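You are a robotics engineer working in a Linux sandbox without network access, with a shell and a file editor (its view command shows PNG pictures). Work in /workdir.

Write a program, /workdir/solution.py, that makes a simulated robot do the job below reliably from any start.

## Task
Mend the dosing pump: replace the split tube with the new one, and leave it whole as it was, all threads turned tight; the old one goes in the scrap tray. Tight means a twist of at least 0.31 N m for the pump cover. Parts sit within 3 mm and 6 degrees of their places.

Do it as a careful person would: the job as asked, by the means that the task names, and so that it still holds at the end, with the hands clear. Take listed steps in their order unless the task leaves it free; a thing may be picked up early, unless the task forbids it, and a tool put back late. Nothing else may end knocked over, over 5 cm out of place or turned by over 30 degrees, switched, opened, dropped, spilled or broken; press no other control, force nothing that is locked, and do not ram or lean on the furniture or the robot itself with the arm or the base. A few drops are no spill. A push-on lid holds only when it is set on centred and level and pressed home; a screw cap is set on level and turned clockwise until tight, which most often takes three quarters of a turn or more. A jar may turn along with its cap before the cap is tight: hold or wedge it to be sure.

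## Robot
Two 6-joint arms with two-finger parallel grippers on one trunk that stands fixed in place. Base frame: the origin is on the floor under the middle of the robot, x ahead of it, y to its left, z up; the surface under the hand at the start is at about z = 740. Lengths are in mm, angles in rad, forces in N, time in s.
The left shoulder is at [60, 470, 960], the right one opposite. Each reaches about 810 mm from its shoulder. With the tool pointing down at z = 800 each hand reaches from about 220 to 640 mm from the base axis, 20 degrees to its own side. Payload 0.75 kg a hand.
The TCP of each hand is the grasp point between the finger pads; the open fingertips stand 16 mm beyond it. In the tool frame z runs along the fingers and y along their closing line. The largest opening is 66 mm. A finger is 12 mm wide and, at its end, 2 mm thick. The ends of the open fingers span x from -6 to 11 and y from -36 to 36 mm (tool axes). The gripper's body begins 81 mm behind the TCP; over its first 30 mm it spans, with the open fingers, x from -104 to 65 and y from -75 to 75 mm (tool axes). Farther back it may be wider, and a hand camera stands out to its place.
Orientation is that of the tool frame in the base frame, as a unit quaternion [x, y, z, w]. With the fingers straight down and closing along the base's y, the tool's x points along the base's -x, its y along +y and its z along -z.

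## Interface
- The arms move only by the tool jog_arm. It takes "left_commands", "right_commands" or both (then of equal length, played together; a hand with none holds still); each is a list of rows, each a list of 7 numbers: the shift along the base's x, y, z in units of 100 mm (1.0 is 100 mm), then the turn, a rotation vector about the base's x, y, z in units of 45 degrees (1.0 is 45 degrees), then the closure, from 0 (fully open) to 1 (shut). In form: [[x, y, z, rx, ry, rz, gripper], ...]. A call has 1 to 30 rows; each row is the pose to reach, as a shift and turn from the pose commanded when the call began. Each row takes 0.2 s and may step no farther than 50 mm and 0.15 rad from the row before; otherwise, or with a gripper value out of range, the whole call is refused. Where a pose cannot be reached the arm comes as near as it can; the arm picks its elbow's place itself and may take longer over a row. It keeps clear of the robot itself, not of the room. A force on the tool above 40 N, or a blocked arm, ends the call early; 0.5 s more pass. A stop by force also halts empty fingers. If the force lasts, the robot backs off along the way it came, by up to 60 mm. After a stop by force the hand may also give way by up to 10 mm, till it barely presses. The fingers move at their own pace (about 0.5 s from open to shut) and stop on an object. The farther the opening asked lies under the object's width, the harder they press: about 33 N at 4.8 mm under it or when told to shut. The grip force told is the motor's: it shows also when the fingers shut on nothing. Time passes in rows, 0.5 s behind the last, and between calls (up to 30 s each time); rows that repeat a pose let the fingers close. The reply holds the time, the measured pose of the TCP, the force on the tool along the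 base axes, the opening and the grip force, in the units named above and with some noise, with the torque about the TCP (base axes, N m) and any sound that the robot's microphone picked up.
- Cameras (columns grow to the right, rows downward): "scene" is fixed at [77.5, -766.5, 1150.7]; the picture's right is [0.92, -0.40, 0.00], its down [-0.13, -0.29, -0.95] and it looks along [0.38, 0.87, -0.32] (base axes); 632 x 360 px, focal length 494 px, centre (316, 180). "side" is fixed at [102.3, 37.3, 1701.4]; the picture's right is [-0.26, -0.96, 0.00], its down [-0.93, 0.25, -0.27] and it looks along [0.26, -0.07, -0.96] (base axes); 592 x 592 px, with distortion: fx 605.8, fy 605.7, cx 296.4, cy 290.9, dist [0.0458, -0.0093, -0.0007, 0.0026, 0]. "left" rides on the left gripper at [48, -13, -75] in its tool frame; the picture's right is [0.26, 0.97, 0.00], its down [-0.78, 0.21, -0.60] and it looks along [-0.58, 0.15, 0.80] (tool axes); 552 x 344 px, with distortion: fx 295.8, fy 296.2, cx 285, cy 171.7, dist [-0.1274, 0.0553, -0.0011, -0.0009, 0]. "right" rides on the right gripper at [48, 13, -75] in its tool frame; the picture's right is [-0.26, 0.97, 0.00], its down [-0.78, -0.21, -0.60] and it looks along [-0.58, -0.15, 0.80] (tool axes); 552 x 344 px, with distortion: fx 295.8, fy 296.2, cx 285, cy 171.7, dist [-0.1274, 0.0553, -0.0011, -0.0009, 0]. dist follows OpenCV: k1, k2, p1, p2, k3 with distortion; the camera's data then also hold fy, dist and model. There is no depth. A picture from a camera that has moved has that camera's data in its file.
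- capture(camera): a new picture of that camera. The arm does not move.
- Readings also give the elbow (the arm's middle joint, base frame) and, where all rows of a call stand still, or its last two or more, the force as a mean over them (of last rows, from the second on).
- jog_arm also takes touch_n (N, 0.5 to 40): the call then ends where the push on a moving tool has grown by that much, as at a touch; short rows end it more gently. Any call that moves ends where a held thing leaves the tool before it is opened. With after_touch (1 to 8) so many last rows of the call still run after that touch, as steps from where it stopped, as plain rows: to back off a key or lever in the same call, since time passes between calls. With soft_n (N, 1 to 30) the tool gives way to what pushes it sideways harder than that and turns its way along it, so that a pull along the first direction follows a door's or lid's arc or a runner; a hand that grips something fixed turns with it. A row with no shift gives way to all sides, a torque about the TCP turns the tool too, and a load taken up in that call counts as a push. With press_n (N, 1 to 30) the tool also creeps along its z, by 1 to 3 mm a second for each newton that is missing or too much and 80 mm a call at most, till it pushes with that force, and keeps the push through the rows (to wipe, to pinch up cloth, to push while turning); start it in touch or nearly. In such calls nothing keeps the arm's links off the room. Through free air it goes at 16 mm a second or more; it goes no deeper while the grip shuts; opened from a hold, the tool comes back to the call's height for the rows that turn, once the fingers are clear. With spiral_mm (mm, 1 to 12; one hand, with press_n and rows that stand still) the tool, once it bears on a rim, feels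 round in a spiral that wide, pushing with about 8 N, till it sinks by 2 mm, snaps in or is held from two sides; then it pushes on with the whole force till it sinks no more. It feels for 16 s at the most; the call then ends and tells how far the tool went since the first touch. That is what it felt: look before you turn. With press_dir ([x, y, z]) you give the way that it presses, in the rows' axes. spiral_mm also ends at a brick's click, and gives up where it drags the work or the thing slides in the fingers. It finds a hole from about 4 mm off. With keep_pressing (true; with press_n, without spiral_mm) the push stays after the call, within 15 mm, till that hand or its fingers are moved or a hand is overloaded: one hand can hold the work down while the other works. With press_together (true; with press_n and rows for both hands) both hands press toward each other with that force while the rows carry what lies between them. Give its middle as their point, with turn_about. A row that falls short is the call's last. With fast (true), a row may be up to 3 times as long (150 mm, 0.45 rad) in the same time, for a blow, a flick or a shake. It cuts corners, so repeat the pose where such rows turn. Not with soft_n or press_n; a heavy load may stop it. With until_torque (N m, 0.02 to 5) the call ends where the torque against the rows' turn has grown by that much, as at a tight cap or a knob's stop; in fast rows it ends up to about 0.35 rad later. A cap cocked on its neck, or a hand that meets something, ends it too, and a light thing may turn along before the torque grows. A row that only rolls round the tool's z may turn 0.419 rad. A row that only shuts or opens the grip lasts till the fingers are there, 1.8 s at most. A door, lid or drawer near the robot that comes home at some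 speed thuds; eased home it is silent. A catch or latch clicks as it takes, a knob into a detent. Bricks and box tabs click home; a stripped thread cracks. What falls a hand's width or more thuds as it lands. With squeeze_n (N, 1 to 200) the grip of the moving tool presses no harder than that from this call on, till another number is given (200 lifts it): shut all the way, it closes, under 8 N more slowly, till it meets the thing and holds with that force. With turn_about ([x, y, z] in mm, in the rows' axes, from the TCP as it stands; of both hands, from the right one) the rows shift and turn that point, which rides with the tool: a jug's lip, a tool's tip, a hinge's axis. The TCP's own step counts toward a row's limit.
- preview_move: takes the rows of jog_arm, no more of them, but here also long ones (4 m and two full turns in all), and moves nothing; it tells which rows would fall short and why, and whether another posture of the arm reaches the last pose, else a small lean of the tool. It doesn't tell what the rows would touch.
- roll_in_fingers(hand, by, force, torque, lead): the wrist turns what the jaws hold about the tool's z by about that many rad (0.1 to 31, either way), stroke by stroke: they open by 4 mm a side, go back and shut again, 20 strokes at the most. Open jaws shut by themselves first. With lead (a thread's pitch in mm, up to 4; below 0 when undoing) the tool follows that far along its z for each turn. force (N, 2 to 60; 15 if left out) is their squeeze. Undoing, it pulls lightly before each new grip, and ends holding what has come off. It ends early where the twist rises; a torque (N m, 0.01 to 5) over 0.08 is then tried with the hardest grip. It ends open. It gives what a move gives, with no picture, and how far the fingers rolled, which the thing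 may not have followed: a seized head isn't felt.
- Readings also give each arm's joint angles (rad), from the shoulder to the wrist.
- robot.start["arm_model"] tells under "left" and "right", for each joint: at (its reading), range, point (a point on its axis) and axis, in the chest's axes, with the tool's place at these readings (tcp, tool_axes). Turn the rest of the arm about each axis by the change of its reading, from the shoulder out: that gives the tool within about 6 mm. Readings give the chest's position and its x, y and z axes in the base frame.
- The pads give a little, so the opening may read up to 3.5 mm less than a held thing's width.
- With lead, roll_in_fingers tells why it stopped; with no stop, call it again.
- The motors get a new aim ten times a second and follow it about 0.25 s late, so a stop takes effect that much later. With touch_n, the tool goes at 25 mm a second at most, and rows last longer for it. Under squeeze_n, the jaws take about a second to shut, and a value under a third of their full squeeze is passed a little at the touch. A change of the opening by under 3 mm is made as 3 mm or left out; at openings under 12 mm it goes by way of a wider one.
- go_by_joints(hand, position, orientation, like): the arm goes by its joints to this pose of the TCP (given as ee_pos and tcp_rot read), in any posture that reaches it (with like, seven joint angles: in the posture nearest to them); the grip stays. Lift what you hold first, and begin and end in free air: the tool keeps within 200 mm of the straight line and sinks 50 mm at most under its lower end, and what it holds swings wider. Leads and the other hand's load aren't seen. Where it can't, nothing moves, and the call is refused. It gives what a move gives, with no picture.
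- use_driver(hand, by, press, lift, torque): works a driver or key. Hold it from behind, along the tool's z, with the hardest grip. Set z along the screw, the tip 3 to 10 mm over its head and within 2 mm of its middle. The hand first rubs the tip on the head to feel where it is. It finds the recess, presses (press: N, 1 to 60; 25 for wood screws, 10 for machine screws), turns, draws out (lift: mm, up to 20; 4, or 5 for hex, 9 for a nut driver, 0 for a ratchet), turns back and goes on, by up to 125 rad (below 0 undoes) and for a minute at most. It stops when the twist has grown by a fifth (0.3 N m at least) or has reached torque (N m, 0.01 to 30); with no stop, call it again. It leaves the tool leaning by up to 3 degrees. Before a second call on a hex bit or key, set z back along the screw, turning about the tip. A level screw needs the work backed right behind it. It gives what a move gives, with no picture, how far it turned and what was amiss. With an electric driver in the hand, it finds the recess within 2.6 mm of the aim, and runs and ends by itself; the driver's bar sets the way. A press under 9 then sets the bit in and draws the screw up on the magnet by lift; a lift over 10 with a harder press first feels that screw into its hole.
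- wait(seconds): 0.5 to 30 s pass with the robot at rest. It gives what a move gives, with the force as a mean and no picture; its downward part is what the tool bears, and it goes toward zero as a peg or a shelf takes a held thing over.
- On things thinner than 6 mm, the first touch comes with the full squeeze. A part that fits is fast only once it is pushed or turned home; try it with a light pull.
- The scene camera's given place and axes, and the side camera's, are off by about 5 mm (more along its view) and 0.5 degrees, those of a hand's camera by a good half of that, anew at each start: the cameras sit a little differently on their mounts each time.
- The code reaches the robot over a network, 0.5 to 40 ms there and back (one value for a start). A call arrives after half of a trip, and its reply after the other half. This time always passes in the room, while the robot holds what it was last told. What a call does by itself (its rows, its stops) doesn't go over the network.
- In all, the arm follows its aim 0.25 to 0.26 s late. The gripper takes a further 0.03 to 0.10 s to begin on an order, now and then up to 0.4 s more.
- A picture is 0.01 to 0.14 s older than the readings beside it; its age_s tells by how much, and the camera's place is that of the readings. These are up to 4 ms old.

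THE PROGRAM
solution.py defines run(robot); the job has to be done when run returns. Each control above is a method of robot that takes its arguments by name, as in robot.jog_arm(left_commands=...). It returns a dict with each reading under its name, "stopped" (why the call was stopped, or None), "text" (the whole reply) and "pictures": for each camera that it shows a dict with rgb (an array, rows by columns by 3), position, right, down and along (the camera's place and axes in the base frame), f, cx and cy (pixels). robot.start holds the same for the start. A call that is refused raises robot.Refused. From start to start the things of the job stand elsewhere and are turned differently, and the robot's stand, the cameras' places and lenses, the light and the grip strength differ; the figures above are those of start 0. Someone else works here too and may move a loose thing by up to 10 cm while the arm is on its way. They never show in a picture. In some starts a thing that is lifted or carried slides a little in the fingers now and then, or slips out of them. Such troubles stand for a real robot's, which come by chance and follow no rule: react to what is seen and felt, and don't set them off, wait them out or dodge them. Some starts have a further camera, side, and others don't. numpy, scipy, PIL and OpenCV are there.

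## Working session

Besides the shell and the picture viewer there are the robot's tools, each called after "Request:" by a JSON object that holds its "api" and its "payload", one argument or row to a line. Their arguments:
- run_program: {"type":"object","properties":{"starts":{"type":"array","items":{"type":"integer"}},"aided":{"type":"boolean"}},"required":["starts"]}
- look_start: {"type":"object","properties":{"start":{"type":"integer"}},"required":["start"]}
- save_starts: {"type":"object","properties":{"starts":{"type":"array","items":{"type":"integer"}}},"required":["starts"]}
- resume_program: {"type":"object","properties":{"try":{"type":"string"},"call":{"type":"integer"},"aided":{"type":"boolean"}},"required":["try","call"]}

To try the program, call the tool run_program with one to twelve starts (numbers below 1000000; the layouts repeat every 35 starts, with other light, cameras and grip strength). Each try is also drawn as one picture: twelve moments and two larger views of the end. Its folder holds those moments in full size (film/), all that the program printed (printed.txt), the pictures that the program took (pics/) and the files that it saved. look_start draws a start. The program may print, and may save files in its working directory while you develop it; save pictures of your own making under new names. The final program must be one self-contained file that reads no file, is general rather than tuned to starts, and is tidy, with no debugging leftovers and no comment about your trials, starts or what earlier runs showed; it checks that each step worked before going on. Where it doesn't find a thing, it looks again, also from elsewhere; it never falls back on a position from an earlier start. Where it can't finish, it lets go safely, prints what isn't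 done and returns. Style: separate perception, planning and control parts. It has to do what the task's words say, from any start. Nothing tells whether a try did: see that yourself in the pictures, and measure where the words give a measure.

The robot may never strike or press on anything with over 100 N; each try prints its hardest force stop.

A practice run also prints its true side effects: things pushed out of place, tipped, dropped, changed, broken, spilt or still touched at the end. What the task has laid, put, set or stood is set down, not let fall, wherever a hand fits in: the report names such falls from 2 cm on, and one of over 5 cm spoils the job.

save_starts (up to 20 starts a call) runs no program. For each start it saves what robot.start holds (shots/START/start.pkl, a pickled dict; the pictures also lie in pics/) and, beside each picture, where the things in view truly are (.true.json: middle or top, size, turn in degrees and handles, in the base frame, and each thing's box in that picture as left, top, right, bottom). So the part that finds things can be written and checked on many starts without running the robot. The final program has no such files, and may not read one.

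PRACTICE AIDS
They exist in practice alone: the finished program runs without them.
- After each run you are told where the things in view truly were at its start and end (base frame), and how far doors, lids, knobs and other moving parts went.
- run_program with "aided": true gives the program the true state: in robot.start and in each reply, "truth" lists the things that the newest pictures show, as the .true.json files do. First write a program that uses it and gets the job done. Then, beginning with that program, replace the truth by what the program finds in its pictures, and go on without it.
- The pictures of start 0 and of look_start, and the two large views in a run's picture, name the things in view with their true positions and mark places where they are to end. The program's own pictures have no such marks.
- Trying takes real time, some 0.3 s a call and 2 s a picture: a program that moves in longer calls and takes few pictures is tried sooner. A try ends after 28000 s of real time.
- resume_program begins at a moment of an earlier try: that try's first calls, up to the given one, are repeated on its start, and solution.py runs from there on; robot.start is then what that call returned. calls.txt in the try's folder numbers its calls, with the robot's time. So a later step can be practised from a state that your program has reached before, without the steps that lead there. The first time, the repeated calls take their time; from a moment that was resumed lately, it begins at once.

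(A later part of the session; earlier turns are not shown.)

```bash
cd /workdir && cat src/5_job.py
```

```text
# =============================================================================
# The job
# =============================================================================

LOOKOUT = pose((25, 0, -65))    # from a grip back to where the camera sees the whole part
HOVER = pose((0, 0, -24))       # from a grip back to where the fingers are just clear
BRINK = pose((0, 0, -7))        # from a grip back to where a gentle last step begins
FARTHER = pose((40, 0, -90))    # from a view back to a wider one
SEATING_FORCE = {NEW_TUBE: 12, ROTOR: 10, COVER: 6}
CATCHING_FORCE = 11             # N under which the loose cover catches its thread
PINCH_FORCE = 25                # N to push the rotor's rollers past the tube
TWIST = 0.45                    # N m beyond the wrist's friction; tight is 0.31
END_TWIST = 0.72                # N m that only the end of the thread offers


class Job:
    def __init__(self, robot):
        link = Link(robot)
        self.arms = [Arm(link, side) for side in ("left", "right")]
        self.scene = Scene()
        self.arm = None
        self.choices, self.spots = {}, {}
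        self.wound = THREAD_TURN    # how far the cover is screwed on

    # ---- getting about

    def rest(self, arm):
        if arm.pose[2, 3] < 930:
            arm.rise(950 - arm.pose[2, 3])
        arm.travel(aim((300, arm.kinematics.outward * 350, 1030)))

    def use(self, arm):
        """Makes an arm the working one; the other keeps out of its way."""
        if arm is not self.arm:
            self.rest(next(other for other in self.arms if other is not arm))
            self.arm = arm
        if not arm.load:
            arm.open()

    def arms_by_reach(self, part):
        """Both arms, first the one that is nearer to a part."""
        above = aim(self.scene.poses[part][:3, 3])
        return sorted(self.arms, key=lambda arm: arm.kinematics.span(above) - 12 * (arm is self.arm))

    def move(self, goal):
        for corner in (plan_carry if self.arm.load else plan_transit)(self.arm, self.scene, goal):
            self.arm.travel(corner)

    # ---- looking

    def look(self):
        """A picture from the working hand; what it holds is measured anew in it."""
        arm, picture = self.arm, self.arm.look()
        if arm.load:
            self.scene.put(arm.load, arm.pose @ arm.load_pose)
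            if not self.scene.refine_held(picture, arm.load, arm.pose):
                self.scene.find_swung(picture, arm.load, arm.pose)
            arm.load_pose = inverse(arm.pose) @ self.scene.poses[arm.load]
        return picture

    def locate(self, part, near=None):
        """Looks over the table from one place after another till a part is found."""
        near = self.scene.poses[part][:3, 3] if near is None else near
        for arm, view in plan_views([self.arm] if self.arm and self.arm.load else self.arms, near)[:12]:
            self.use(arm)
            self.move(view)
            if self.scene.find(self.look(), part):
                return
        raise Setback(f"the {part.name} is not to be seen")

    def glance(self, view, part):
        """Seeks a part from a pose in its frame, then from elsewhere; returns the picture if it lay as expected."""
        scene, before, within_reach = self.scene, self.scene.poses[part], self.arm.kinematics.within_reach
        self.move(within_reach(before @ view, before[:3, 3]))
        picture = self.look()
        if scene.find(picture, part):
            return picture if scene.has_stayed(part, before) else None
        self.move(within_reach(before @ view @ FARTHER, before[:3, 3]))
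        if not scene.find(self.look(), part):
            self.locate(part)
        return None

    def look_from(self, view, part):
        """Brings the working hand to a pose in a part's frame and measures the part from there."""
        arm = self.arm
        for _ in range(4):
            self.use(arm)
            picture = self.glance(view, part)
            if picture:
                return picture
        raise Setback(f"the {part.name} does not stay in view")

    def view_pump(self, view):
        """Measures the pump from a pose in its frame, and levels the working arm by it."""
        picture = self.look_from(view, PUMP)
        correction = self.arm.level(self.scene.poses[PUMP], PUMP_Z)
        self.scene.put(PUMP, correction @ self.scene.poses[PUMP])
        picture.camera = correction @ picture.camera
        return picture

    def view_scrap_tray(self):
        """Measures the scrap tray from where all of it is in view; a part of it would fit in several ways."""
        scene = self.scene
        for _ in range(4):
            before = scene.poses[SCRAP_TRAY]
            self.use(self.arm)
            self.move(aim((before[0, 3] - 120, before[1, 3] - 30 * self.arm.kinematics.outward, 1000)))
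            if not scene.accept(SCRAP_TRAY, scene.fits_anywhere(self.look(), SCRAP_TRAY)):
                self.locate(SCRAP_TRAY)
            elif scene.has_stayed(SCRAP_TRAY, before):
                return
        raise Setback("the scrap tray does not stay in view")

    def view_room(self, arm):
        """Maps the free table on an arm's side, and looks out for the tall pack there."""
        scene, outward = self.scene, arm.kinematics.outward
        self.use(arm)
        for ahead, aside in ((-125, 360), (-165, 280)):
            self.move(aim((scene.poses[SCRAP_TRAY][0, 3] + ahead, scene.poses[PUMP][1, 3] + aside * outward, 1040)))
            picture = self.look()
            scene.accept(PACK, scene.fits_anywhere(picture, PACK))
        return scene.room(picture)

    def offset_in_pump(self, part):
        """Looks at a part and at the pump below it; returns the part's pose in the pump's frame."""
        scene, picture = self.scene, self.look()
        if not (scene.refine_pump(picture) if self.arm.load else scene.find(picture, PUMP)):
            raise Setback("the pump is not where it was")
        if part is not self.arm.load:
            if not (scene.find_cover_on_pump(picture, self.wound) if part is COVER else scene.find(picture, part)):
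                raise Setback(f"the {part.name} is not where it was")
        return scene.in_pump(part)

    def view_cover(self, direction):
        """Measures the cover on the pump from above the grip for a turn, and how far it has truly turned."""
        scene, expected = self.scene, self.scene.in_pump(COVER)
        self.use(self.arms_by_reach(PUMP)[0])
        grip = plan_wing_grip(self.arm, scene.poses[COVER], direction)
        picture = self.view_pump(inverse(scene.poses[PUMP]) @ grip @ LOOKOUT)
        if not scene.find_cover_on_pump(picture, self.wound):
            raise Setback("the cover is not on the pump")
        self.wound -= wrap(yaw_of(scene.in_pump(COVER)) - yaw_of(expected))

    # ---- handling

    def grasp(self, part, hold):
        """Closes the last few centimetres on a part and grips it."""
        arm, poses = self.arm, self.scene.poses
        arm.open(part.opening)
        hover = poses[part] @ hold @ HOVER
        arm.settle(hover, 2.0, tries=3)
        if length(arm.pose[:3, 3] - hover[:3, 3]) > 15:
            raise Setback(f"the hand is held off the {part.name}")
        if not self.scene.refine(self.look(), part):
            raise Setback(f"the {part.name} is not where it was")
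        arm.settle(poses[part] @ hold @ BRINK, 2.0, tries=1)
        arm.settle(poses[part] @ hold, 1.0, tries=4)
        if not arm.close_on(part, poses[part]):
            raise Setback(f"the fingers missed the {part.name}")

    def choose_hold(self, part, target, arms):
        """Picks the hold for a part, and one of the arms to work."""
        choice = self.choices[part] = plan_hold(arms, self.scene, part, target, self.choices.get(part))
        self.scene.put(part, self.scene.poses[part] @ lifted(0, choice.half_turn))
        self.use(choice.arm)
        return choice.hold

    def take(self, part, target=None):
        """Grips a part in a way that suits its target; with no target the working arm does it."""
        scene, arms = self.scene, [self.arm] if target is None else self.arms
        for attempt in range(6):
            hold = self.choose_hold(part, target, arms)
            before = scene.poses[part]
            if part in scene.mounted:
                picture = self.view_pump(scene.in_pump(part) @ hold @ LOOKOUT)
                scene.unmount(part)
                seen = scene.find(picture, part)
            else:
                seen = self.glance(hold @ LOOKOUT, part)
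            turned = length(rotvec(inverse(before) @ scene.poses[part]))
            if seen and scene.has_stayed(part, before) and turned < 0.2 + 0.07 * attempt:
                return self.grasp(part, hold)
        raise Setback(f"the {part.name} keeps moving")

    def release(self):
        arm = self.arm
        self.scene.put(arm.load, arm.pose @ arm.load_pose)
        arm.open(arm.load.opening)
        arm.rise(30)

    def set_down(self, target):
        """Sets the held part down by touch; tells whether its place was free."""
        arm = self.arm
        landing = plan_landing(arm, target)
        arm.go(moved(landing, (0, 0, 27)))
        arm.lower(landing[2, 3])
        if arm.pose[2, 3] > landing[2, 3] + 14:
            return False
        self.release()
        return True

    def park(self, part, place):
        """Sets the held part down on the table; tells whether the place was free."""
        self.spots[part, self.arm] = place
        target = plan_parking(self.arm, self.scene, part, place)
        self.move(moved(plan_landing(self.arm, target), (0, 0, 50)))
        self.look()
        return self.set_down(target)

    def put_aside(self, part, room, spare=0.0):
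        for _ in range(3):
            place = plan_spot(self.arm, self.scene, room, part.radius, spare)
            if place is None:
                break
            room = np.minimum(room, length(TABLE_GRID - place) - part.radius)
            if self.park(part, place):
                return
        raise Setback(f"there is no place for the {part.name}")

    def take_offered(self, part):
        """Grips a part that the other hand holds out; tells whether it did."""
        hold = self.choose_hold(part, None, [self.arm])
        self.arm.travel(self.scene.poses[part] @ hold @ LOOKOUT)
        for _ in range(3):
            with suppress(Setback):
                if self.scene.find_offered(self.look(), part):
                    self.grasp(part, hold)
                    return True
            self.arm.open()
            self.arm.travel(self.scene.poses[part] @ hold @ FARTHER)
        return False

    def right_rotor(self):
        """Turns the fallen rotor over: one hand holds it out by the hub, the other takes the knob and sets it down."""
        giver, taker = self.arms_by_reach(OVERTURNED)
        room = self.view_room(taker)
        self.use(giver)
        try:
            self.take(OVERTURNED)
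            self.look()
        finally:
            self.scene.flip_rotor()
        giver.load, giver.load_pose, found_at = ROTOR, giver.load_pose @ FLIP, giver.pose
        self.move(plan_offer(giver))
        self.scene.put(ROTOR, giver.pose @ giver.load_pose)
        self.arm = taker
        if not self.take_offered(ROTOR):
            self.use(giver)
            self.move(moved(found_at, (0, 0, 30)))
            raise Setback("the rotor cannot be handed over")
        giver.open()
        giver.travel(giver.pose @ LOOKOUT)
        self.rest(giver)
        self.put_aside(ROTOR, room)

    def shed(self, tube):
        """The rollers pinch the tube, so it rises with the rotor.

        Just clear of the shaft the rotor is tipped and twisted; the ring then holds the tube back, and it drops.
        """
        arm, scene = self.arm, self.scene
        scene.unmount(tube)
        arm.settle(self.tool_at(lifted(23)), 1.2, tries=3)
        for attempt in range(4):
            tipped = pose((0, 0, 23), turn((0.13 + 0.03 * attempt, 0, 0)))
            arm.settle(self.tool_at(tipped), 1.5, tries=2)
            for angle in plan_twists(arm.rolled):
                arm.go(arm.kinematics.within_reach(self.tool_at(tipped @ lifted(0, angle))))
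            if not scene.hangs_on_rotor(self.look(), tube):
                return arm.go(moved(arm.pose, (0, 0, 20)))
        raise Setback(f"the {tube.name} sticks to the rotor")

    def tool_at(self, offset):
        """The tool's pose that brings the held part to a pose in the pump's frame."""
        return self.arm.tool_for(self.scene.poses[PUMP] @ offset)

    def offset_of_load(self):
        """The held part's pose in the pump's frame. If it has swung round, it is put back to be taken anew."""
        part = self.arm.load
        offset = self.offset_in_pump(part)
        if tilt_of(offset) > 0.5:
            if (part, self.arm) in self.spots:
                self.park(part, self.spots[part, self.arm])
            raise Setback(f"the {part.name} swung round in the fingers")
        return offset

    def lower_into_pump(self, part):
        """Lines the held part up over its place and lowers it; starts again where it catches.

        The held cover's height shows only roughly, so with each try more is left to the look after letting go.
        """
        arm = self.arm
        self.move(self.tool_at(lifted(48)))
        self.offset_of_load()
        arm.settle(self.tool_at(lifted(35)), 1.5, tries=2)
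        self.offset_of_load()
        for attempt in range(5):
            gate, *way = plan_way_in(part, inverse(arm.load_pose))
            for _ in range(3):
                arm.settle(self.tool_at(gate), 0.7, tries=4)
                if fits(part, inverse(gate) @ self.offset_of_load(), 3, slack=1):
                    break
            for offset in way:
                arm.go(self.tool_at(offset))
                if arm.push > FRICTION and arm.pose[2, 3] > self.tool_at(offset)[2, 3] + 9:
                    break
            else:
                arm.press(SEATING_FORCE[part])
            if part is COVER:
                arm.assume_load_level()
            if sits(part, self.offset_of_load(), doubt=attempt if part is COVER else 0):
                return
        raise Setback(f"the {part.name} does not go into its place")

    def work_rotor_home(self):
        """The rollers bind on the tube in the last millimetres, so the rotor is rocked under a growing push."""
        for force in (SEATING_FORCE[ROTOR], PINCH_FORCE):
            self.arm.press(force)
            self.arm.wiggle(self.scene.poses[PUMP][:3, 3])

    def start_thread(self):
        """Turns the cover a little way on, so that it keeps its thread when it is let go."""
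        arm, centre = self.arm, self.scene.poses[PUMP][:3, 3]
        arm.relax(CATCHING_FORCE)
        self.wound = 0.42
        arm.send([pivoted(arm.command, (0, 0, -angle), centre) for angle in np.linspace(0, self.wound, 8)[1:]])

    def centre_in_place(self, part):
        """Shifts and turns the held part within the play that it has in its place."""
        for _ in range(2):
            offset, pump = self.offset_in_pump(part), self.scene.poses[PUMP]
            if is_centred(offset, 1.3, 2.0):
                return
            error = upright(offset[:3, 3] * (1, 1, 0), yaw_of(offset))
            self.arm.go(pump @ inverse(pump @ error) @ self.arm.pose)
            self.arm.relax()

    def install(self, part):
        """Puts a part in its place, and takes it again if letting go has shifted it."""
        scene = self.scene
        scene.unmount(part)
        home = False
        for _ in range(4):
            if self.arm.load is not part:
                self.view_pump(self.choose_hold(part, scene.poses[PUMP], self.arms) @ LOOKOUT)
                self.take(part, scene.poses[PUMP])
            if not (scene.is_on_pump(part) and sits(part, self.offset_in_pump(part))):
                self.lower_into_pump(part)
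                home = False
            if part is ROTOR and not home:
                self.work_rotor_home()
            if part is COVER:
                self.start_thread()
            self.arm.relax()
            if part is not COVER:
                self.centre_in_place(part)
            hold = inverse(self.arm.load_pose)
            self.release()
            self.arm.open()
            self.arm.travel(scene.poses[part] @ hold @ LOOKOUT)
            offset = self.offset_in_pump(part)
            if not sits(part, offset, doubt=1.2):
                raise Setback(f"the {part.name} does not sit in its place")
            home = offset[2, 3] < 3.5
            if part is COVER or home and is_centred(offset, 2.0, 3.5):
                break
        scene.mounted.append(part)

    def grip_wing(self, direction):
        """Grips the cover for a turn (1: to undo); returns how far the wrist can then go."""
        arm, cover = self.arm, self.scene.poses[COVER]
        self.grasp(COVER, inverse(cover) @ plan_wing_grip(arm, cover, direction))
        return ROLL_LIMIT + direction * arm.rolled

    def turn_cover(self, angle, **options):
        """Turns the gripped cover under a light push; tells whether the turn was stopped."""
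        arm, start = self.arm, self.arm.rolled
        arm.send([moved(arm.command, (0, 0, -4))])
        if angle < 0 and self.wound < 0.5:
            arm.press(CATCHING_FORCE)
        stopped = arm.roll(angle, PITCH, **options)
        self.wound += arm.rolled - start
        arm.assume_load_level()
        return bool(stopped)

    def lift_cover(self):
        """Tries the gripped cover with a light pull; tells whether it came off."""
        arm, low = self.arm, self.arm.pose
        self.scene.unmount(COVER)
        for _ in range(3):
            if arm.pose[2, 3] < low[2, 3] + 14 and arm.push > -1.5 * FRICTION:
                arm.go(arm.kinematics.within_reach(moved(low, (0, 0, 20))))
        self.wound = max(self.wound, 1.0)
        if self.offset_in_pump(COVER)[2, 3] > THREAD_START + 6:
            self.wound = 0.0
            return True
        arm.settle(low, 2.0, tries=3)
        return False

    def unscrew_cover(self):
        """Undoes the cover, and ends with it in the fingers."""
        for _ in range(7):
            self.view_cover(1)
            angle = plan_undo_stroke(self.wound, self.grip_wing(1))
            limit = 1.2 if self.wound > 0.9 * THREAD_TURN else 0.4
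            jammed = angle > 0 and self.turn_cover(angle, until_torque=limit)
            self.arm.relax()
            if (jammed or self.wound < 0.2) and self.lift_cover():
                return
            self.release()
        raise Setback("the cover does not come off")

    def pick_loose_cover(self):
        """Takes a cover that seems to lie loose; tells whether it did. On the pump it is first tried with a pull."""
        self.take(COVER)
        if not self.scene.is_on_pump(COVER, within=30) or self.lift_cover():
            return True
        self.release()
        return False

    def pull_tight(self, friction):
        """Turns the cover on in small steps; tells whether the twist has grown enough."""
        firm = 0
        for _ in range(14):
            self.arm.roll(-0.018, rest=2)
            twist = self.arm.twist - friction
            firm += twist > 0.8 * TWIST
            if twist > TWIST or firm == 4:
                return True
        return False

    def straighten_wing(self, friction):
        """Turns the tight cover on till its wing points as it did at first, or the thread ends."""
        for _ in range(5):
            lag = wing_angle(self.offset_in_pump(COVER))
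            if not 0.04 < lag < TIGHTENING or self.arm.twist - friction > END_TWIST:
                return
            self.arm.roll(-min(lag, 0.05), rest=2)

    def screw_on_cover(self):
        if COVER not in self.scene.mounted:
            if self.scene.is_on_pump(COVER):
                self.unscrew_cover()
            self.wound = 0.0
            self.install(COVER)
        tight = False
        for _ in range(6):
            self.view_cover(-1)
            self.arm.roll(-0.1, rest=2)
            friction = np.clip(self.arm.twist, 0.05, 0.3)
            tight = self.turn_cover(-self.grip_wing(-1), step=0.08, until_torque=0.3) and self.pull_tight(friction)
            if tight:
                self.straighten_wing(friction)
            self.arm.relax()
            self.release()
            if tight or self.wound > 2.1 * THREAD_TURN:
                break
        if not (tight and self.wound > 0.6 * THREAD_TURN):
            self.scene.unmount(COVER)
            self.wound = min(self.wound, THREAD_TURN)
            raise Setback("the cover does not run on its thread")
        self.wound = THREAD_TURN

    # ---- the steps

    def survey(self):
        poses = self.scene.poses
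        self.locate(PUMP, near=np.array([430, 0]))
        for arm in sorted(self.arms, key=lambda arm: arm is not self.arm):
            self.use(arm)
            x, y, _ = poses[PUMP][:3, 3]
            self.view_pump(inverse(poses[PUMP]) @ aim((x - 70, y + 95 * arm.kinematics.outward, 980)))
        self.locate(SCRAP_TRAY, near=apply(poses[PUMP], (150, -30, 0)))
        self.view_scrap_tray()
        self.locate(NEW_TUBE, near=apply(poses[PUMP], (-150, -30, 0)))

    def remove_cover(self):
        rooms = {arm: self.view_room(arm) for arm in reversed(self.arms_by_reach(COVER))}
        if self.scene.is_on_pump(COVER) or not self.pick_loose_cover():
            self.unscrew_cover()
        self.put_aside(COVER, rooms[self.arm], spare=ROTOR.radius)

    def remove_rotor(self, tube=OLD_TUBE):
        for arm in self.arms_by_reach(ROTOR):
            room = self.view_room(arm)
            if plan_spot(arm, self.scene, room, ROTOR.radius + 4) is not None:
                break
        self.take(ROTOR)
        if self.scene.is_on_pump(ROTOR):
            self.shed(tube)
        self.put_aside(ROTOR, room)

    def scrap_old_tube(self):
        poses = self.scene.poses

        def target():
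            return facing(poses[SCRAP_TRAY], poses[OLD_TUBE]) @ pose((0, 29, 4))

        self.choose_hold(OLD_TUBE, target(), self.arms)
        self.view_scrap_tray()
        self.take(OLD_TUBE, target())
        self.arm.go(moved(self.arm.pose, (0, 0, 30)))
        self.look_from(inverse(poses[SCRAP_TRAY]) @ self.arm.tool_for(moved(target(), (0, 0, 110))), SCRAP_TRAY)
        self.arm.travel(self.arm.tool_for(moved(target(), (0, 0, 45))))
        if not self.set_down(target()):
            raise Setback("the split tube does not go into the scrap tray")
        picture = self.look_from(inverse(poses[SCRAP_TRAY]) @ moved(self.arm.pose, (0, 0, 80)), SCRAP_TRAY)
        if not (self.scene.find(picture, OLD_TUBE) and self.scene.is_scrapped(OLD_TUBE)):
            raise Setback("the split tube does not lie in the scrap tray")

    def fit_rotor(self):
        """Fits the rotor; where that has dislodged the tube, both are done again."""
        if NEW_TUBE not in self.scene.mounted:
            if self.scene.is_on_pump(ROTOR):
                self.remove_rotor(NEW_TUBE)
            self.install(NEW_TUBE)
        self.install(ROTOR)
        self.scene.unmount(NEW_TUBE)
        if not (self.scene.refine(self.look(), NEW_TUBE) and sits(NEW_TUBE, self.scene.in_pump(NEW_TUBE), doubt=4)):
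            raise Setback("the new tube has left its place")
        self.scene.mounted.append(NEW_TUBE)

    def close_cover(self):
        """Screws the cover on. Where the thread has caught late the wing ends askew, and it is done again."""
        self.screw_on_cover()
        for _ in range(2):
            self.view_cover(1)
            lag = wing_angle(self.scene.in_pump(COVER))
            if abs(lag) < np.radians(5.5):
                return
            if not 0 < lag < TIGHTENING:
                self.scene.unmount(COVER)
            self.screw_on_cover()

    # ---- running

    def let_go(self):
        """Frees the working hand without letting anything fall."""
        arm = self.arm
        if arm and arm.load:
            arm.relax()
            arm.lower(TABLE_Z + arm.load.handle[2] - arm.load.foot)
            self.release()
        elif arm:
            arm.open(min(max(arm.opening, 34), FULL_OPENING))
            arm.rise(30)

    def attempt(self, step):
        for _ in range(6):
            try:
                if OVERTURNED in self.scene.poses:
                    self.right_rotor()
                step()
                return True
            except Setback as setback:
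                print(f"Setback: {setback}.")
                if isinstance(setback, Slip):
                    self.scene.put(setback.part, setback.last_pose)
                    self.scene.rotor_fell |= setback.part is ROTOR
                try:
                    self.let_go()
                except Setback as further:
                    print(f"Setback: {further}.")
        return False

    def run(self):
        steps = [("find the parts", self.survey),
                 ("take the cover off", self.remove_cover),
                 ("take the rotor out", self.remove_rotor),
                 ("put the split tube in the scrap tray", self.scrap_old_tube),
                 ("fit the new tube", lambda: self.install(NEW_TUBE)),
                 ("fit the rotor", self.fit_rotor),
                 ("screw the cover on tight", self.close_cover)]
        while steps and self.attempt(steps[0][1]):
            print(f"Done: {steps.pop(0)[0]}.")
        for name, _ in steps:
            print(f"Not done: {name}.")
        if self.arm:
            self.attempt(lambda: self.rest(self.arm))


def fits(part, offset, height, slack):
    """Whether a part's pose in the pump's frame is centred, level and no higher than given."""
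    aside = max(length(offset[:2, 3]), abs(apply(offset, part.handle * (1, 1, 0))[0]))
    return aside < slack and offset[2, 3] < height and tilt_of(offset) < np.radians(1.5 * slack)


def sits(part, offset, doubt=0.0):
    """Whether a part is seen down in its place; the cover lies loose on its thread, the rotor on its shaft."""
    height, slack = {NEW_TUBE: (3.2, 2.4), ROTOR: (7.0, 4.0), COVER: (THREAD_START + 2.4, 2.4)}[part]
    return fits(part, offset, height + doubt, slack + doubt / 2)


def is_centred(offset, aside, degrees):
    """Whether a part that sits in its place is near the middle of its play."""
    return length(offset[:2, 3]) < aside and abs(yaw_of(offset)) < np.radians(degrees)


def wing_angle(offset):
    """How far the cover's wing is turned from lying straight across the pump."""
    return yaw_of(facing(offset, np.eye(4)))


def run(robot):
    Job(robot).run()
```

```bash
cd /workdir && cat src/1_models.py src/2_perception.py
```

```text
# =============================================================================
# The parts and the hand
# =============================================================================
# The pump's frame lies on top of its body, in the middle of the ring; the tube's
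# block points along -y. A part that sits in its place has this same frame.

TABLE_Z, TRAY_Z, PUMP_Z = 740.0, 745.0, 807.0
PITCH, THREAD_TURN = 4.0, 2 * np.pi
THREAD_START = 4.0      # height of the cover when it lies loose on its thread
TIGHTENING = 0.3        # how far a cover that is just tight can still be turned on
FLIP = pose((0, 0, 36), turn((np.pi, 0, 0)))    # stands the rotor on its knob, or back on its hub
FULL_OPENING = 66.0

WHITE, GREY, BLACK, FINGER, BROWN, CREAM, YELLOW, BLUE, STEEL, RED = range(10)
COLOURS = np.array([(0.92, 0.92, 0.92), (0.56, 0.575, 0.61), (0.21, 0.215, 0.225), (0.11, 0.11, 0.11),
                    (0.5, 0.37, 0.26), (0.91, 0.885, 0.77), (0.82, 0.7, 0.27), (0.18, 0.33, 0.63),
                    (0.65, 0.68, 0.7), (0.83, 0.23, 0.2)])


class Part:
    """A thing of the job.

    foot: height of its underside in its own frame.
    twofold: whether it looks the same after a half turn.
    radius: how much room it takes on the table.
    droop: how far below its foot its rim may hang when it slides in the fingers.
    blur: how far its edges may seem to lie off its outline (px).
    proof: the share of its outline that has to be found in a picture.
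    handle, grips: where the fingers take it, and the hand's yaws there (degrees; at 0 they close along y).
    width, opening: its thickness there, and how far the fingers open for it.
    """

    def __init__(self, name, solids, foot=0.0, twofold=False, radius=0.0, droop=0.0, gloss=0.0, blur=0.6, proof=0.45,
                 handle=(0, 0, 0), grips=(0, 180), width=0.0, opening=FULL_OPENING):
        self.name, self.shape, self.foot, self.twofold = name, Shape(solids, gloss), foot, twofold
        self.radius, self.blur, self.proof = radius, blur, proof
        self.handle, self.grips, self.width, self.opening = np.array(handle, float), np.radians(grips), width, opening
        low, high = self.shape.points.min(0), self.shape.points.max(0)
        self.middle, self.size = (low + high) / 2, high - low
        self.bulk = np.vstack([self.shape.points, prism(radius, (foot - droop,), 16)])

    def clamped(self, held):
        """Its pose in the tool's frame once the pads have centred it and lie flat on it."""
        face = max((held[:3, :3] @ turn((0, 0, yaw))[:, 1] for yaw in self.grips), key=lambda normal: normal[1])
        handle = apply(held, self.handle)
        return moved(pivoted(held, np.cross(face, (0, 1, 0)), handle), (0, -handle[1], 0))


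def pump_solids():
    ring = curved_wall((37, 43.1), (0, 25.7), (-40.5, 220.5), 20)
    divider = box((-9.7, 9.7), (-42, -36.4), (0, 25.7))
    guides = [box(x, (-82, -60.5), (0, 8)) for x in ((31.5, 35.8), (-35.8, -31.5))]
    return ([(GREY, box((-65, 65), (-87.5, 57.5), (-60, 0), 4.3)),
             (STEEL, box((-3.4, 3.4), (-3.4, 3.4), (18.5, 19)))]
            + [(BLACK, solid) for solid in ring + [divider] + guides])


def tube_solids(material):
    loop = [(29.7 * np.cos(a), 29.7 * np.sin(a)) for a in np.radians(np.linspace(-38.1, 218.1, 19))]
    path = np.array([(x, y, 5.4) for x, y in [(21, -64.5), (21, -26)] + loop + [(-21, -26), (-21, -64.5)]])
    block = box((-30, 30), (-79, -64.5), (0, 32.2), 2)
    return [(material, solid) for solid in [block] + hose(path, 5)]


def rotor_solids():
    pins = [(STEEL, prism(2.5, (18, 18.3), 12, (x, 0))) for x in (-18, 18)]
    return [(YELLOW, prism(31.8, (14.5, 18), 40)), (YELLOW, prism(10.7, (18, 36), 10))] + pins


def overturned_rotor_solids():
    rollers = [(WHITE, prism(7, (2, 14.5), 16, (x, 0))) for x in (-18, 18)]
    hub = (YELLOW, box((-9, 9), (-9, 9), (0, 14.5)))
    return [(material, apply(FLIP, points)) for material, points in rotor_solids() + rollers + [hub]]


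def scrap_tray_solids():
    sides = [box(x, (-105, 105), (0, 30)) for x in ((-57.5, -54.5), (54.5, 57.5))]
    ends = [box((-57.5, 57.5), y, (0, 30)) for y in ((-105, -102), (102, 105))]
    return [(RED, solid) for solid in [box((-57.5, 57.5), (-105, 105), (0, 4))] + sides + ends]


PUMP = Part("pump", pump_solids(), foot=TRAY_Z - PUMP_Z)
SCRAP_TRAY = Part("scrap tray", scrap_tray_solids(), twofold=True)
# The detergent pack stands tall beside the work and is known by its red top.
PACK = Part("pack", [(RED, box((-46, 46), (-59.5, 59.5), (-1, 0))), (WHITE, box((-54, 54), (-67, 67), (-165, -8)))],
            foot=-160, twofold=True, radius=110, proof=0.78)
OLD_TUBE = Part("split tube", tube_solids(BROWN), handle=(0, -71.75, 26), width=14, opening=34)
NEW_TUBE = Part("new tube", tube_solids(CREAM), handle=(0, -71.75, 26), width=14, opening=34)
# The rotor's knob has ten flats; the fingers take two of them.
ROTOR = Part("rotor", rotor_solids(), twofold=True, radius=32, proof=0.58,
             handle=(0, 0, 37), grips=(-18, 18, 162, 198), width=20, opening=38)
OVERTURNED = Part("overturned rotor", overturned_rotor_solids(), twofold=True, radius=32, proof=0.62,
                  handle=(0, 0, 40), width=18, opening=38)
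# The cover is clear, so only its blue wing is modelled. Seen edge-on, the wing's sides mostly mirror the light.
WING = [(BLUE, box((-30, 30), (-5.6, 5.6), (43.5, 66), 2.4))]
MATT_WING = Shape(WING)
COVER = Part("cover", WING, foot=19, twofold=True, radius=48, droop=10, gloss=0.14, blur=2.5, proof=0.68,
             handle=(0, 0, 63), width=11, opening=40)

# One finger in the tool's frame, measured from its pad.
BLADE = np.array([(-0.85, 0.06, 16.1), (9.1, 0.06, 16.1), (-0.85, 1.92, 16.1), (9.1, 1.92, 16.1),
                  (-21.05, 5.63, -40), (20.25, 13.6, -40), (-21.05, 25, -40), (20.25, 26.45, -40)])
KNUCKLE = np.array([(x, y, z) for y in (9, 25) for x, z in
                    ((14, -30), (21, -37), (28, -45), (30, -52), (27, -60), (20, -72), (-10, -72), (-10, -36))]
                   + [(-25, 6, -42), (-25, 8, -72), (8, 5.5, -40)])
BLADES = {side: Shape([(FINGER, BLADE * (1, side, 1))]) for side in (1, -1)}
KNUCKLES = {side: Shape([(FINGER, KNUCKLE * (1, side, 1))]) for side in (1, -1)}
GRIPPER_BODY = np.array(list(product(np.linspace(-104, 65, 12), np.linspace(-75, 75, 11), (-81, -111))))


def placed_fingers(shapes, tool, opening):
    return [(shape, tool @ pose((0, side * opening / 2, 0))) for side, shape in shapes.items()]


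def hand_points(opening):
    """Points on the fingers and on the gripper's body, in the tool's frame."""
    finger = np.vstack([np.linspace(BLADE[:4], BLADE[4:], 6).reshape(-1, 3), KNUCKLE]) + (0, opening / 2, 0)
    return np.vstack([finger, finger * (1, -1, 1), GRIPPER_BODY])


# =============================================================================
# Perception
# =============================================================================

def tints(shades):
    return shades[..., 1:] / (shades[..., :1] + 0.15)


# A shade is: brightness, yellow against blue, red against green.
OPPONENT = np.array([(1 / 3, 1 / 3, 1 / 3), (0.5, 0.5, -1), (1, -1, 0)])
SHADES = COLOURS @ OPPONENT.T
TINTS = tints(SHADES)

# How an outline is fitted: how far edges are sought in each round (px), and
# how far the pose is expected to be off (x, y, z and the turns about them).
Search = namedtuple("Search", "reaches spread")
WIDE = Search((22, 15, 10, 7, 5, 3, 2.5), (30, 30, 30, 0.05, 0.05, 0.15))
ASKEW = Search(WIDE.reaches, (30, 30, 30, 0.2, 0.2, 0.15))
NEAR = Search((10, 7, 5, 3, 2.5), (3, 3, 3, 0.006, 0.006, 0.03))
STEADY = Search(NEAR.reaches, (3, 3, 0.5, 0.003, 0.003, 0.02))
NUDGED = Search(WIDE.reaches, (10, 10, 0.5, 0.003, 0.003, 0.08))
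CENTRED = Search(WIDE.reaches, (1, 1, 0.3, 0.003, 0.003, 0.2))
LEVEL = Search(WIDE.reaches, (30, 30, 10, 0.005, 0.005, 0.15))
HUNG = Search((14, 10, 7, 4, 3), (1, 1, 1, 0.03, 0.05, 0.1))
HELD = Search((26, 18, 12, 8, 5, 3, 2.5), (8, 0.7, 8, 0.01, 0.12, 0.02))
HELD_FAST = Search(HELD.reaches, (8, 0.7, 8, 0.005, 0.005, 0.02))

# The grid on which the table is searched.
CELL = 3.0
TABLE_GRID = np.stack(np.meshgrid(np.arange(150, 720, CELL), np.arange(-570, 570, CELL)), -1)
YAWS = np.radians(np.arange(0, 360, 9))
TIPS = [0.55 * np.array([np.cos(yaw), np.sin(yaw), 0]) for yaw in YAWS[::4]]    # leans of a disc on its rim

Outline = namedtuple("Outline", "points normals inner outer")
Fit = namedtuple("Fit", "pose edges share colour")


class Picture:
    """A picture freed of its colour cast, with its camera and the fingers in it."""

    def __init__(self, data, camera=None, fingers=()):
        self.camera, self.fingers = camera, list(fingers)
        self.focal = np.array([data["f"], data.get("fy", data["f"])])
        self.centre = np.array([data["cx"], data["cy"]])
        self.distortion = np.array(data.get("dist", np.zeros(5)), float)
        rgb = np.asarray(data["rgb"], np.float32)
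        self.size = np.array(rgb.shape[1::-1])
        smooth = cv2.GaussianBlur(rgb, (0, 0), 1.2)[::2, ::2].reshape(-1, 3)
        low, high = smooth.min(1), smooth.max(1)
        greys = smooth[(low > 45) & (high < 248) & (low > 0.68 * high)]
        cast = np.ones(3)
        if len(greys) > 100:
            greys = greys[greys.mean(1) >= np.median(greys.mean(1))]
            cast = np.median(greys / greys.mean(1, keepdims=True), axis=0)
        white = np.percentile(smooth.mean(1), 93) + 1
        self.shades = (np.minimum(rgb / cast, 255 / cast.max()) / white @ OPPONENT.T).astype(np.float32)
        self.uncovered = np.ones(rgb.shape[:2], np.float32)
        for shape, m in self.fingers:
            self.cover(shape, m)

    def cover(self, shape, m):
        """Marks the pixels that a convex body hides."""
        corners = self.pixels(flat(apply(m, shape.points))).clip(-3000, 3000).astype(np.int32)
        cv2.fillConvexPoly(self.uncovered, cv2.convexHull(corners), 0)

    def pixels(self, xy):
        """Where points of the plane at depth 1 appear."""
        x, y = xy[..., 0], xy[..., 1]
        k1, k2, p1, p2, k3 = self.distortion
        r2 = np.minimum(x * x + y * y, 2.5)
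        radial = 1 + r2 * (k1 + r2 * (k2 + r2 * k3))
        bent = np.stack([x * radial + 2 * p1 * x * y + p2 * (r2 + 2 * x * x),
                         y * radial + 2 * p2 * x * y + p1 * (r2 + 2 * y * y)], -1)
        return bent * self.focal + self.centre

    def contains(self, xy):
        pixels = self.pixels(xy)
        return ((pixels > 4) & (pixels < self.size - 5)).all(-1)

    def sample(self, image, xy):
        pixels = self.pixels(xy).astype(np.float32)
        return cv2.remap(image, pixels[..., 0], pixels[..., 1], cv2.INTER_LINEAR,
                         borderMode=cv2.BORDER_REPLICATE)

    def read(self, image, points):
        """An image's values at a grid of points in the base frame; 0 where they are hidden."""
        xy = flat(apply(inverse(self.camera), points))
        return self.sample(np.float32(image * self.uncovered), xy) * self.contains(xy)

    def shows(self, part, m):
        """Whether most of a part would be in view."""
        lattice = part.middle + part.size * np.array(list(product(np.linspace(-0.5, 0.5, 5), repeat=3)))
        return self.read(1, apply(m, lattice)[None]).mean() > 0.7


def likeness(shades, material):
    """How much shades look like a material, from 0 to 1. A strong colour is known mainly by its hue."""
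    strength, seen = length(TINTS[material]), tints(shades)
    seen = seen / np.maximum(length(seen) / np.maximum(strength, 0.7), 1)[..., None]
    light = (shades[..., 0] - SHADES[material, 0]) / (0.1 + 0.2 * SHADES[material, 0]) / (1 + 2 * strength ** 2)
    tint = length(seen - TINTS[material]) / (0.035 + 0.25 * strength)
    return np.exp(-0.5 * (light ** 2 + tint ** 2))


def flat(points):
    """Points in the camera's frame, projected on the plane at depth 1."""
    return points[..., :2] / np.maximum(points[..., 2:], 1e-3)


def render(bodies, xy):
    """Depth and material seen along rays; bodies are (shape, pose in the camera's frame)."""
    rays = np.c_[xy, np.ones(len(xy))]
    depth, material = np.full(len(rays), np.inf), np.full(len(rays), WHITE)
    for shape, m in bodies:
        back = inverse(m)
        reach, stuff = shape.cast(back[:3, 3], rays @ back[:3, :3].T)
        nearer = reach < depth
        depth[nearer], material[nearer] = reach[nearer], stuff[nearer]
    return depth, material


def silhouette(picture, shape, m):
    """Points every few pixels round each solid of a shape, with outward normals and materials."""
    sight = unit(inverse(m)[:3, 3] - shape.edge_ends.mean(1))
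    front = np.einsum("efk,ek->ef", shape.edge_normals, sight) > shape.gloss
    ends = apply(m, shape.edge_ends)
    rim = (front[:, 0] != front[:, 1]) & (ends[..., 2] > 8).all(1)
    a, b, solid = ends[rim, 0], ends[rim, 1], shape.edge_solid[rim]
    along = flat(b) - flat(a)
    size = length(along) * picture.focal[0] + 1e-9
    marks = np.arange(1.5, size.sum(), 3.0)
    edge = np.searchsorted(np.cumsum(size), marks)
    t = 1 - (np.cumsum(size)[edge] - marks) / size[edge]
    a, b, solid = a[edge], b[edge], solid[edge]
    t = t * a[:, 2] / (t * a[:, 2] + (1 - t) * b[:, 2])
    points = a + t[:, None] * (b - a)
    normals = unit(along[edge, ::-1] * (1, -1))
    normals *= np.sign(((flat(points) - flat(apply(m, shape.centres[solid]))) * normals).sum(1))[:, None]
    shown = picture.contains(flat(points))
    return points[shown], normals[shown], shape.materials[solid[shown]]


def visible_outline(picture, bodies, others):
    """The part of the bodies' outline that is in view and has another material beside it."""
    points, normals, inner = map(np.concatenate, zip(*(silhouette(picture, *body) for body in bodies)))
    beside = np.vstack([flat(points) + normals * step / picture.focal[0] for step in (-3, -0.3, 1, 3)])
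    depth, material = (values.reshape(4, -1) for values in render(bodies + others, beside))
    keep = (material[1] == inner) & (depth[1] > points[:, 2] - 6)
    keep &= (material[2] != inner) & (depth[2] > points[:, 2] - 4) & (material[3] == material[2])
    keep &= (inner == FINGER) | ((material[0] != FINGER) & (material[2] != FINGER))
    return Outline(points[keep], normals[keep], inner[keep], material[2, keep])


def find_edges(picture, outline, reach):
    """How far outside each point of an outline the picture has a fitting edge (px), and how clearly."""
    steps = np.arange(-reach - 1.5, reach + 1.6, 0.5)
    across = flat(outline.points)[:, None] + steps[:, None] * outline.normals[:, None] / picture.focal[0]
    along = outline.normals[:, None, ::-1] * (1, -1) / picture.focal[0]
    profile = sum(picture.sample(picture.shades, across + k * along) for k in (-1, 0, 1)) / 3
    change = (profile[:, :-4] + profile[:, 1:-3] - profile[:, 3:-1] - profile[:, 4:]) / 2
    level = (profile[:, :-4, 0] + profile[:, 4:, 0]) / 2 + 0.15
    tint = TINTS[outline.inner] - TINTS[outline.outer]
    contrast = length(tint)[:, None]
< truncated lines 286-303 >
... till its outline lies on the picture's edges.

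    All poses are in the camera's frame; the search's spread counts along and about the given frame.
    blur is how far a true edge may lie off the outline (px).
    """
    frame = guess if frame is None else frame
    prior = np.diag(1 / np.square(search.spread))
    shift, m = np.zeros(6), guess
    for reach in search.reaches:
        outline = visible_outline(picture, [(shape, m @ offset) for shape, offset in group], others)
        if len(outline.points) < 15:
            return Fit(m, 0, 0.0, 0.0)
        offsets, clarity = find_edges(picture, outline, reach)
        slope = np.c_[outline.normals, -(outline.normals * flat(outline.points)).sum(1)]
        slope *= picture.focal[0] / outline.points[:, 2:]
        lever = np.cross(outline.points - apply(frame, shift[:3]), slope)
        jacobian = np.c_[slope @ frame[:3, :3], lever @ frame[:3, :3]]
        step = np.zeros(6)
        for scale in np.geomspace(reach, max(blur, reach / 5), 8):
            weights = clarity / (1 + ((offsets - jacobian @ step) / scale) ** 2) ** 2 * (1.25 / reach) ** 2
            step = np.linalg.solve(jacobian.T * weights @ jacobian + prior,
                                   jacobian.T * weights @ offsets - prior @ shift)
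        shift += step
        m = frame @ pose(shift[:3], turn(shift[3:])) @ inverse(frame) @ guess
    matched = (np.abs(offsets - jacobian @ step) < blur + 0.6) & (clarity > 0.2)
    inside = flat(outline.points) + (jacobian @ step - 2.5)[:, None] * outline.normals / picture.focal[0]
    colour = likeness(picture.sample(picture.shades, inside[None])[0], outline.inner)
    return Fit(m, len(matched), matched.mean(), colour.mean())


def table_grid(height):
    return np.dstack([TABLE_GRID, np.full(TABLE_GRID.shape[:2], height)])


def top_view(group):
    """A group's surface from above, as layers of (material, height, mask that sets it against its surround)."""
    steps = np.arange(-40, 41) * CELL
    above = pose((0, 0, 1e4), np.diag([1.0, -1.0, -1.0]))
    rays = np.stack(np.meshgrid(steps, -steps), -1).reshape(-1, 2) / 1e4
    depth, material = (values.reshape(81, 81) for values in render([(s, above @ m) for s, m in group], rays))
    layers = []
    for stuff, storey in product(set(material.flat) - {WHITE}, range(6)):
        cells = (material == stuff) & (np.round((1e4 - depth) / 14) == storey)
        beside = (cv2.dilate(np.uint8(cells), np.ones((7, 7))) > 0) & (material != stuff)
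        if cells.sum() > 25:
            layers.append((stuff, 1e4 - np.median(depth[cells]), cells / cells.sum() - beside / max(beside.sum(), 1)))
    return layers


def match_colours(picture, group, height):
    """The few upright poses at a height where the picture has most nearly the colours of a group."""
    shades = cv2.GaussianBlur(picture.shades, (0, 0), 1.0)
    scores = np.zeros(YAWS.shape + TABLE_GRID.shape[:2], np.float32)
    for material, above, mask in top_view(group):
        plan = picture.read(likeness(shades, material), table_grid(height + above))
        for score, yaw in zip(scores, YAWS):
            turned = cv2.warpAffine(mask, cv2.getRotationMatrix2D((40, 40), -np.degrees(yaw), 1), mask.shape)
            score += cv2.filter2D(plan, -1, turned, borderType=cv2.BORDER_CONSTANT)
    peaks = np.argwhere((scores == maximum_filter(scores, (5, 15, 15), mode="wrap")) & (scores > 0.6 * scores.max()))
    peaks = sorted(peaks, key=lambda peak: -scores[tuple(peak)])[:6]
    return [upright((*TABLE_GRID[row, column], height), YAWS[yaw]) for yaw, row, column in peaks]


def bare_table(picture):
    """The cells of the table's grid in which the picture shows neither edges nor colour."""
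    shades = cv2.GaussianBlur(picture.shades, (0, 0), 1.2)
    slope = np.hypot(*np.gradient(np.log(shades[..., 0] + 0.15)))
    coloured = length(tints(shades)) > 0.15
    busy = binary_propagation(coloured | (slope > 0.07), mask=coloured | (slope > 0.028))
    return picture.read(cv2.erode(np.uint8(~busy), np.ones((3, 3))), table_grid(TABLE_Z + 3)) > 0.9


def calibrate_mount(data, nominal, opening):
    """The hand camera's pose in the tool's frame, from how it sees the fingers."""
    picture, tool = Picture(data), inverse(nominal)
    blades = placed_fingers(BLADES, np.eye(4), opening)
    for reaches in ((30, 24, 18, 12), (8, 5, 3, 3)):
        search = Search(reaches, (4, 4, 4, 0.006, 0.006, 0.006))
        fit = fit_outline(picture, blades, tool, placed_fingers(KNUCKLES, tool, opening), search)
        tool = fit.pose
    return inverse(tool) if fit.share > 0.4 else nominal


def turned_to_pins(picture, rotor, others):
    """The rotor's pose turned about its axis so that its two pins lie on the pale spots of the disc."""
    angles = np.radians(np.arange(-90, 270, 3))
    circle = apply(rotor, np.c_[18 * np.cos(angles), 18 * np.sin(angles), np.full(len(angles), 18.3)])
    shown = picture.contains(flat(circle))
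    shown &= render([(ROTOR.shape, rotor)] + others, flat(circle))[0] > circle[:, 2] - 2
    shades = picture.sample(picture.shades, flat(circle)[None])[0]
    yellow = np.where(shown, tints(shades)[:, 0], 0)
    pale = np.where(shown, np.minimum(np.roll(yellow, 5), np.roll(yellow, -5)) - yellow, 0).clip(0)
    score = (pale + np.roll(pale, 1) + np.roll(pale, -1)).reshape(2, -1).sum(0)
    return rotor @ lifted(0, angles[score.argmax()]) if score.max() > 0.25 else rotor


def shows_rollers(picture, m):
    """Whether the pale ends of the rollers are seen where an overturned rotor would have them."""
    ends = np.array([prism(4, (35,), 8, (x, 0)) for x in (-18, 18)])
    return picture.read(length(tints(picture.shades)) < 0.25, apply(m, ends)).mean() > 0.8


class Scene:
    """Where the parts were last seen. The mounted ones sit in the pump and move with it."""

    def __init__(self):
        self.poses = {}
        self.mounted = [OLD_TUBE, ROTOR, COVER]
        self.rotor_fell = False

    def group(self, part):
        """The parts that move with a part, with their poses in its frame."""
        members = [part] + (self.mounted if part is PUMP else [])
        return {member: inverse(self.poses[part]) @ self.poses[member] if part in self.poses else np.eye(4)
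                for member in members}

    def put(self, part, m):
        self.poses.update({member: rigid(m @ offset) for member, offset in self.group(part).items()})

    def flip_rotor(self):
        """Goes back to knowing the overturned rotor as the rotor, upside down."""
        if OVERTURNED in self.poses:
            self.poses[ROTOR] = self.poses.pop(OVERTURNED) @ FLIP

    def unmount(self, *parts):
        self.mounted = [part for part in self.mounted if part not in parts]

    def in_pump(self, part):
        return inverse(self.poses[PUMP]) @ self.poses[part]

    def is_on_pump(self, part, within=10):
        x, y, z = self.in_pump(part)[:3, 3]
        return np.hypot(x, y) < within and abs(z) < 25

    def has_stayed(self, part, before):
        return length(apply(before, part.middle) - apply(self.poses[part], part.middle)) < 25

    def is_inside_pump(self, part, m):
        middle = apply(inverse(self.poses.get(PUMP, np.eye(4))) @ m, [part.middle])
        return part is not PUMP and PUMP.shape.clearance(middle) < -10

    def is_scrapped(self, part):
        points = apply(inverse(self.poses[SCRAP_TRAY]) @ self.poses[part], part.shape.points)
        return (np.abs(points) < SCRAP_TRAY.shape.points.max(0) + (3, 3, 20)).all()

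    def top_of(self, part):
        return apply(self.poses[part], part.shape.points)[:, 2].max()

    def fit(self, picture, part, guess, search, frame=None):
        view, group = inverse(picture.camera), self.group(part)
        others = picture.fingers + [(other.shape, view @ m) for other, m in self.poses.items() if other not in group]
        if part is PUMP and COVER in group:
            others.append((COVER.shape, view @ guess @ group.pop(COVER)))
        bodies = [(member.shape, offset) for member, offset in group.items()]
        frame = view @ (guess if frame is None else frame)
        fit = fit_outline(picture, bodies, view @ guess, others, search, frame, part.blur)
        if part is COVER and fit.share < 0.85:
            matt = fit_outline(picture, [(MATT_WING, np.eye(4))], view @ guess, others, search, frame, part.blur)
            fit = matt if matt.share > fit.share else fit
        if part is ROTOR:
            fit = fit_outline(picture, bodies, turned_to_pins(picture, fit.pose, others), others, NEAR)
        return fit._replace(pose=picture.camera @ fit.pose)

    def accept(self, part, fits, share=None):
        """Takes the first fit that shows the part, or a later one that is clearly better.

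        Shadows falsify colours, so a better outline makes up for a wrong colour.
        """
        share = share or part.proof
        fits = [fit for fit in fits if fit.edges >= 30 and fit.share > share + 0.15 * (fit.colour < 0.12)]

        def merit(fit):
            shown = min(1, 2 * fit.edges / max(other.edges for other in fits))
            return shown * (fit.share + 0.3 * fit.colour) + 0.08 * (fit is fits[0]) - 0.15 * tilt_of(fit.pose)

        if fits:
            m = max(fits, key=merit).pose
            self.put(part, facing(m, self.poses.get(part, m)) if part.twofold else m)
        return bool(fits)

    def fits_near(self, picture, part, guess):
        if part in (PUMP, SCRAP_TRAY, PACK):
            return [self.fit(picture, part, guess, WIDE)]
        level = pivoted(guess, -lean_and_yaw(guess)[0], apply(guess, part.middle))
        return [self.fit(picture, part, level, LEVEL), self.fit(picture, part, guess, ASKEW)]

    def fits_anywhere(self, picture, part):
        group = [(member.shape, offset) for member, offset in self.group(part).items()]
        heights = [TRAY_Z - part.foot]
        if part in self.poses and self.poses[part][2, 3] > heights[0] + 30:
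            heights.append(PUMP_Z + 5)
        guesses = [guess for height in heights for guess in match_colours(picture, group, height)]
        fits = [fit for guess in guesses if picture.shows(part, guess) for fit in self.fits_near(picture, part, guess)]
        return [fit for fit in fits
                if fit.share > part.proof + 0.07 and fit.colour > 0.12 and not self.is_inside_pump(part, fit.pose)]

    def fits_fallen(self, picture, part, yaws=(0,)):
        """Fits of a round part that has come to rest level or on its rim."""
        places = match_colours(picture, [(part.shape, np.eye(4))], TRAY_Z - part.foot)[:3]
        guesses = [pivoted(m @ lifted(0, yaw), tip, apply(m, part.middle))
                   for m in places if picture.shows(part, m) for yaw, tip in product(yaws, TIPS + [np.zeros(3)])]
        fits = [self.fit(picture, part, guess, ASKEW) for guess in guesses]
        return [fit for fit in fits if abs(apply(fit.pose, part.shape.points)[:, 2].min() - TRAY_Z) < 15]

    def find(self, picture, part):
        """Seeks a part where it was last seen, and in the whole picture unless it plainly is there."""
        if part is ROTOR and self.rotor_fell and self.find_overturned(picture):
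            raise Setback("the rotor lies upside down")
        fits = self.fits_near(picture, part, self.poses[part]) if part in self.poses else []
        if not any(fit.share > part.proof + 0.27 and fit.edges > 50 and fit.colour > 0.25 for fit in fits):
            fits += self.fits_anywhere(picture, part)
        return self.accept(part, fits) or part is ROTOR and self.accept(part, self.fits_fallen(picture, part), 0.8)

    def find_overturned(self, picture):
        rotor = self.poses.pop(ROTOR)
        fits = self.fits_fallen(picture, OVERTURNED, YAWS[:20:5])
        if not self.accept(OVERTURNED, [fit for fit in fits if shows_rollers(picture, fit.pose)], share=0.72):
            self.poses[ROTOR] = rotor
        return OVERTURNED in self.poses

    def find_offered(self, picture, part):
        """Seeks a part in the other hand, whose readings may be centimetres off."""
        guesses = [self.poses[part] @ pose((x, y, 0)) for x, y in product((0, -18, 18, -36, 36), repeat=2)]
        return self.accept(part, [self.fit(picture, part, guess, WIDE) for guess in guesses])

    def find_cover_on_pump(self, picture, wound):
        """Seeks the cover level on its thread; one that is hardly wound on may lie in another pose on the pump."""
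        height = THREAD_START * np.clip(1 - wound / THREAD_TURN, 0, 1)
        guess = self.poses[PUMP] @ lifted(height, yaw_of(self.in_pump(COVER)))
        return (self.accept(COVER, [self.fit(picture, COVER, guess, CENTRED)], share=0.6 if wound > 0.6 else 0.85)
                or self.find(picture, COVER) and self.is_on_pump(COVER))

    def refine(self, picture, part):
        """Measures a part that was just seen from about the same place."""
        fits = [self.fit(picture, part, self.poses[part], STEADY if part is COVER else NEAR)]
        if fits[0].share < 0.6:
            fits += self.fits_near(picture, part, self.poses[part])
        return self.accept(part, fits, share=0.45)

    def refine_pump(self, picture):
        """Measures the pump under a held part, which hides much of it."""
        fits = [self.fit(picture, PUMP, self.poses[PUMP], STEADY)]
        if fits[0].share < PUMP.proof:
            fits.append(self.fit(picture, PUMP, self.poses[PUMP], NUDGED))
        return self.accept(PUMP, fits, share=0.24)

    def refine_held(self, picture, part, tool):
        """Measures a part in the fingers. The narrow wing shows only large tilts of the cover."""
        searches = (HELD_FAST, HELD) if part is COVER else (HELD,)
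        return self.accept(part, [self.fit(picture, part, self.poses[part], search, tool) for search in searches])

    def find_swung(self, picture, part, tool):
        """Seeks a held part that has swung round between the pads."""
        guesses = [pivoted(self.poses[part], angle * tool[:3, 1], tool[:3, 3]) for angle in np.linspace(-1.5, 1.5, 13)]
        return self.accept(part, [self.fit(picture, part, guess, HELD, tool) for guess in guesses], share=0.85)

    def hangs_on_rotor(self, picture, tube):
        """Whether the tube is seen under the raised rotor rather than down in the pump."""
        up = self.fit(picture, tube, facing(self.poses[ROTOR], self.poses[PUMP]), HUNG)
        down = self.fit(picture, tube, self.poses[PUMP] @ lifted(2), HUNG)
        return up.share * up.colour > down.share * down.colour

    def room(self, picture):
        """How far each cell of the table's grid lies from all that is seen or known to be there."""
        bare = np.uint8(bare_table(picture))
        for part, m in self.poses.items():
            cells = (apply(m, part.bulk)[:, :2] - TABLE_GRID[0, 0]) / CELL
            cv2.fillConvexPoly(bare, cv2.convexHull(np.int32(cells.round())), 0)
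        return cv2.distanceTransform(np.pad(bare, 1), cv2.DIST_L2, 5)[1:-1, 1:-1] * CELL
```

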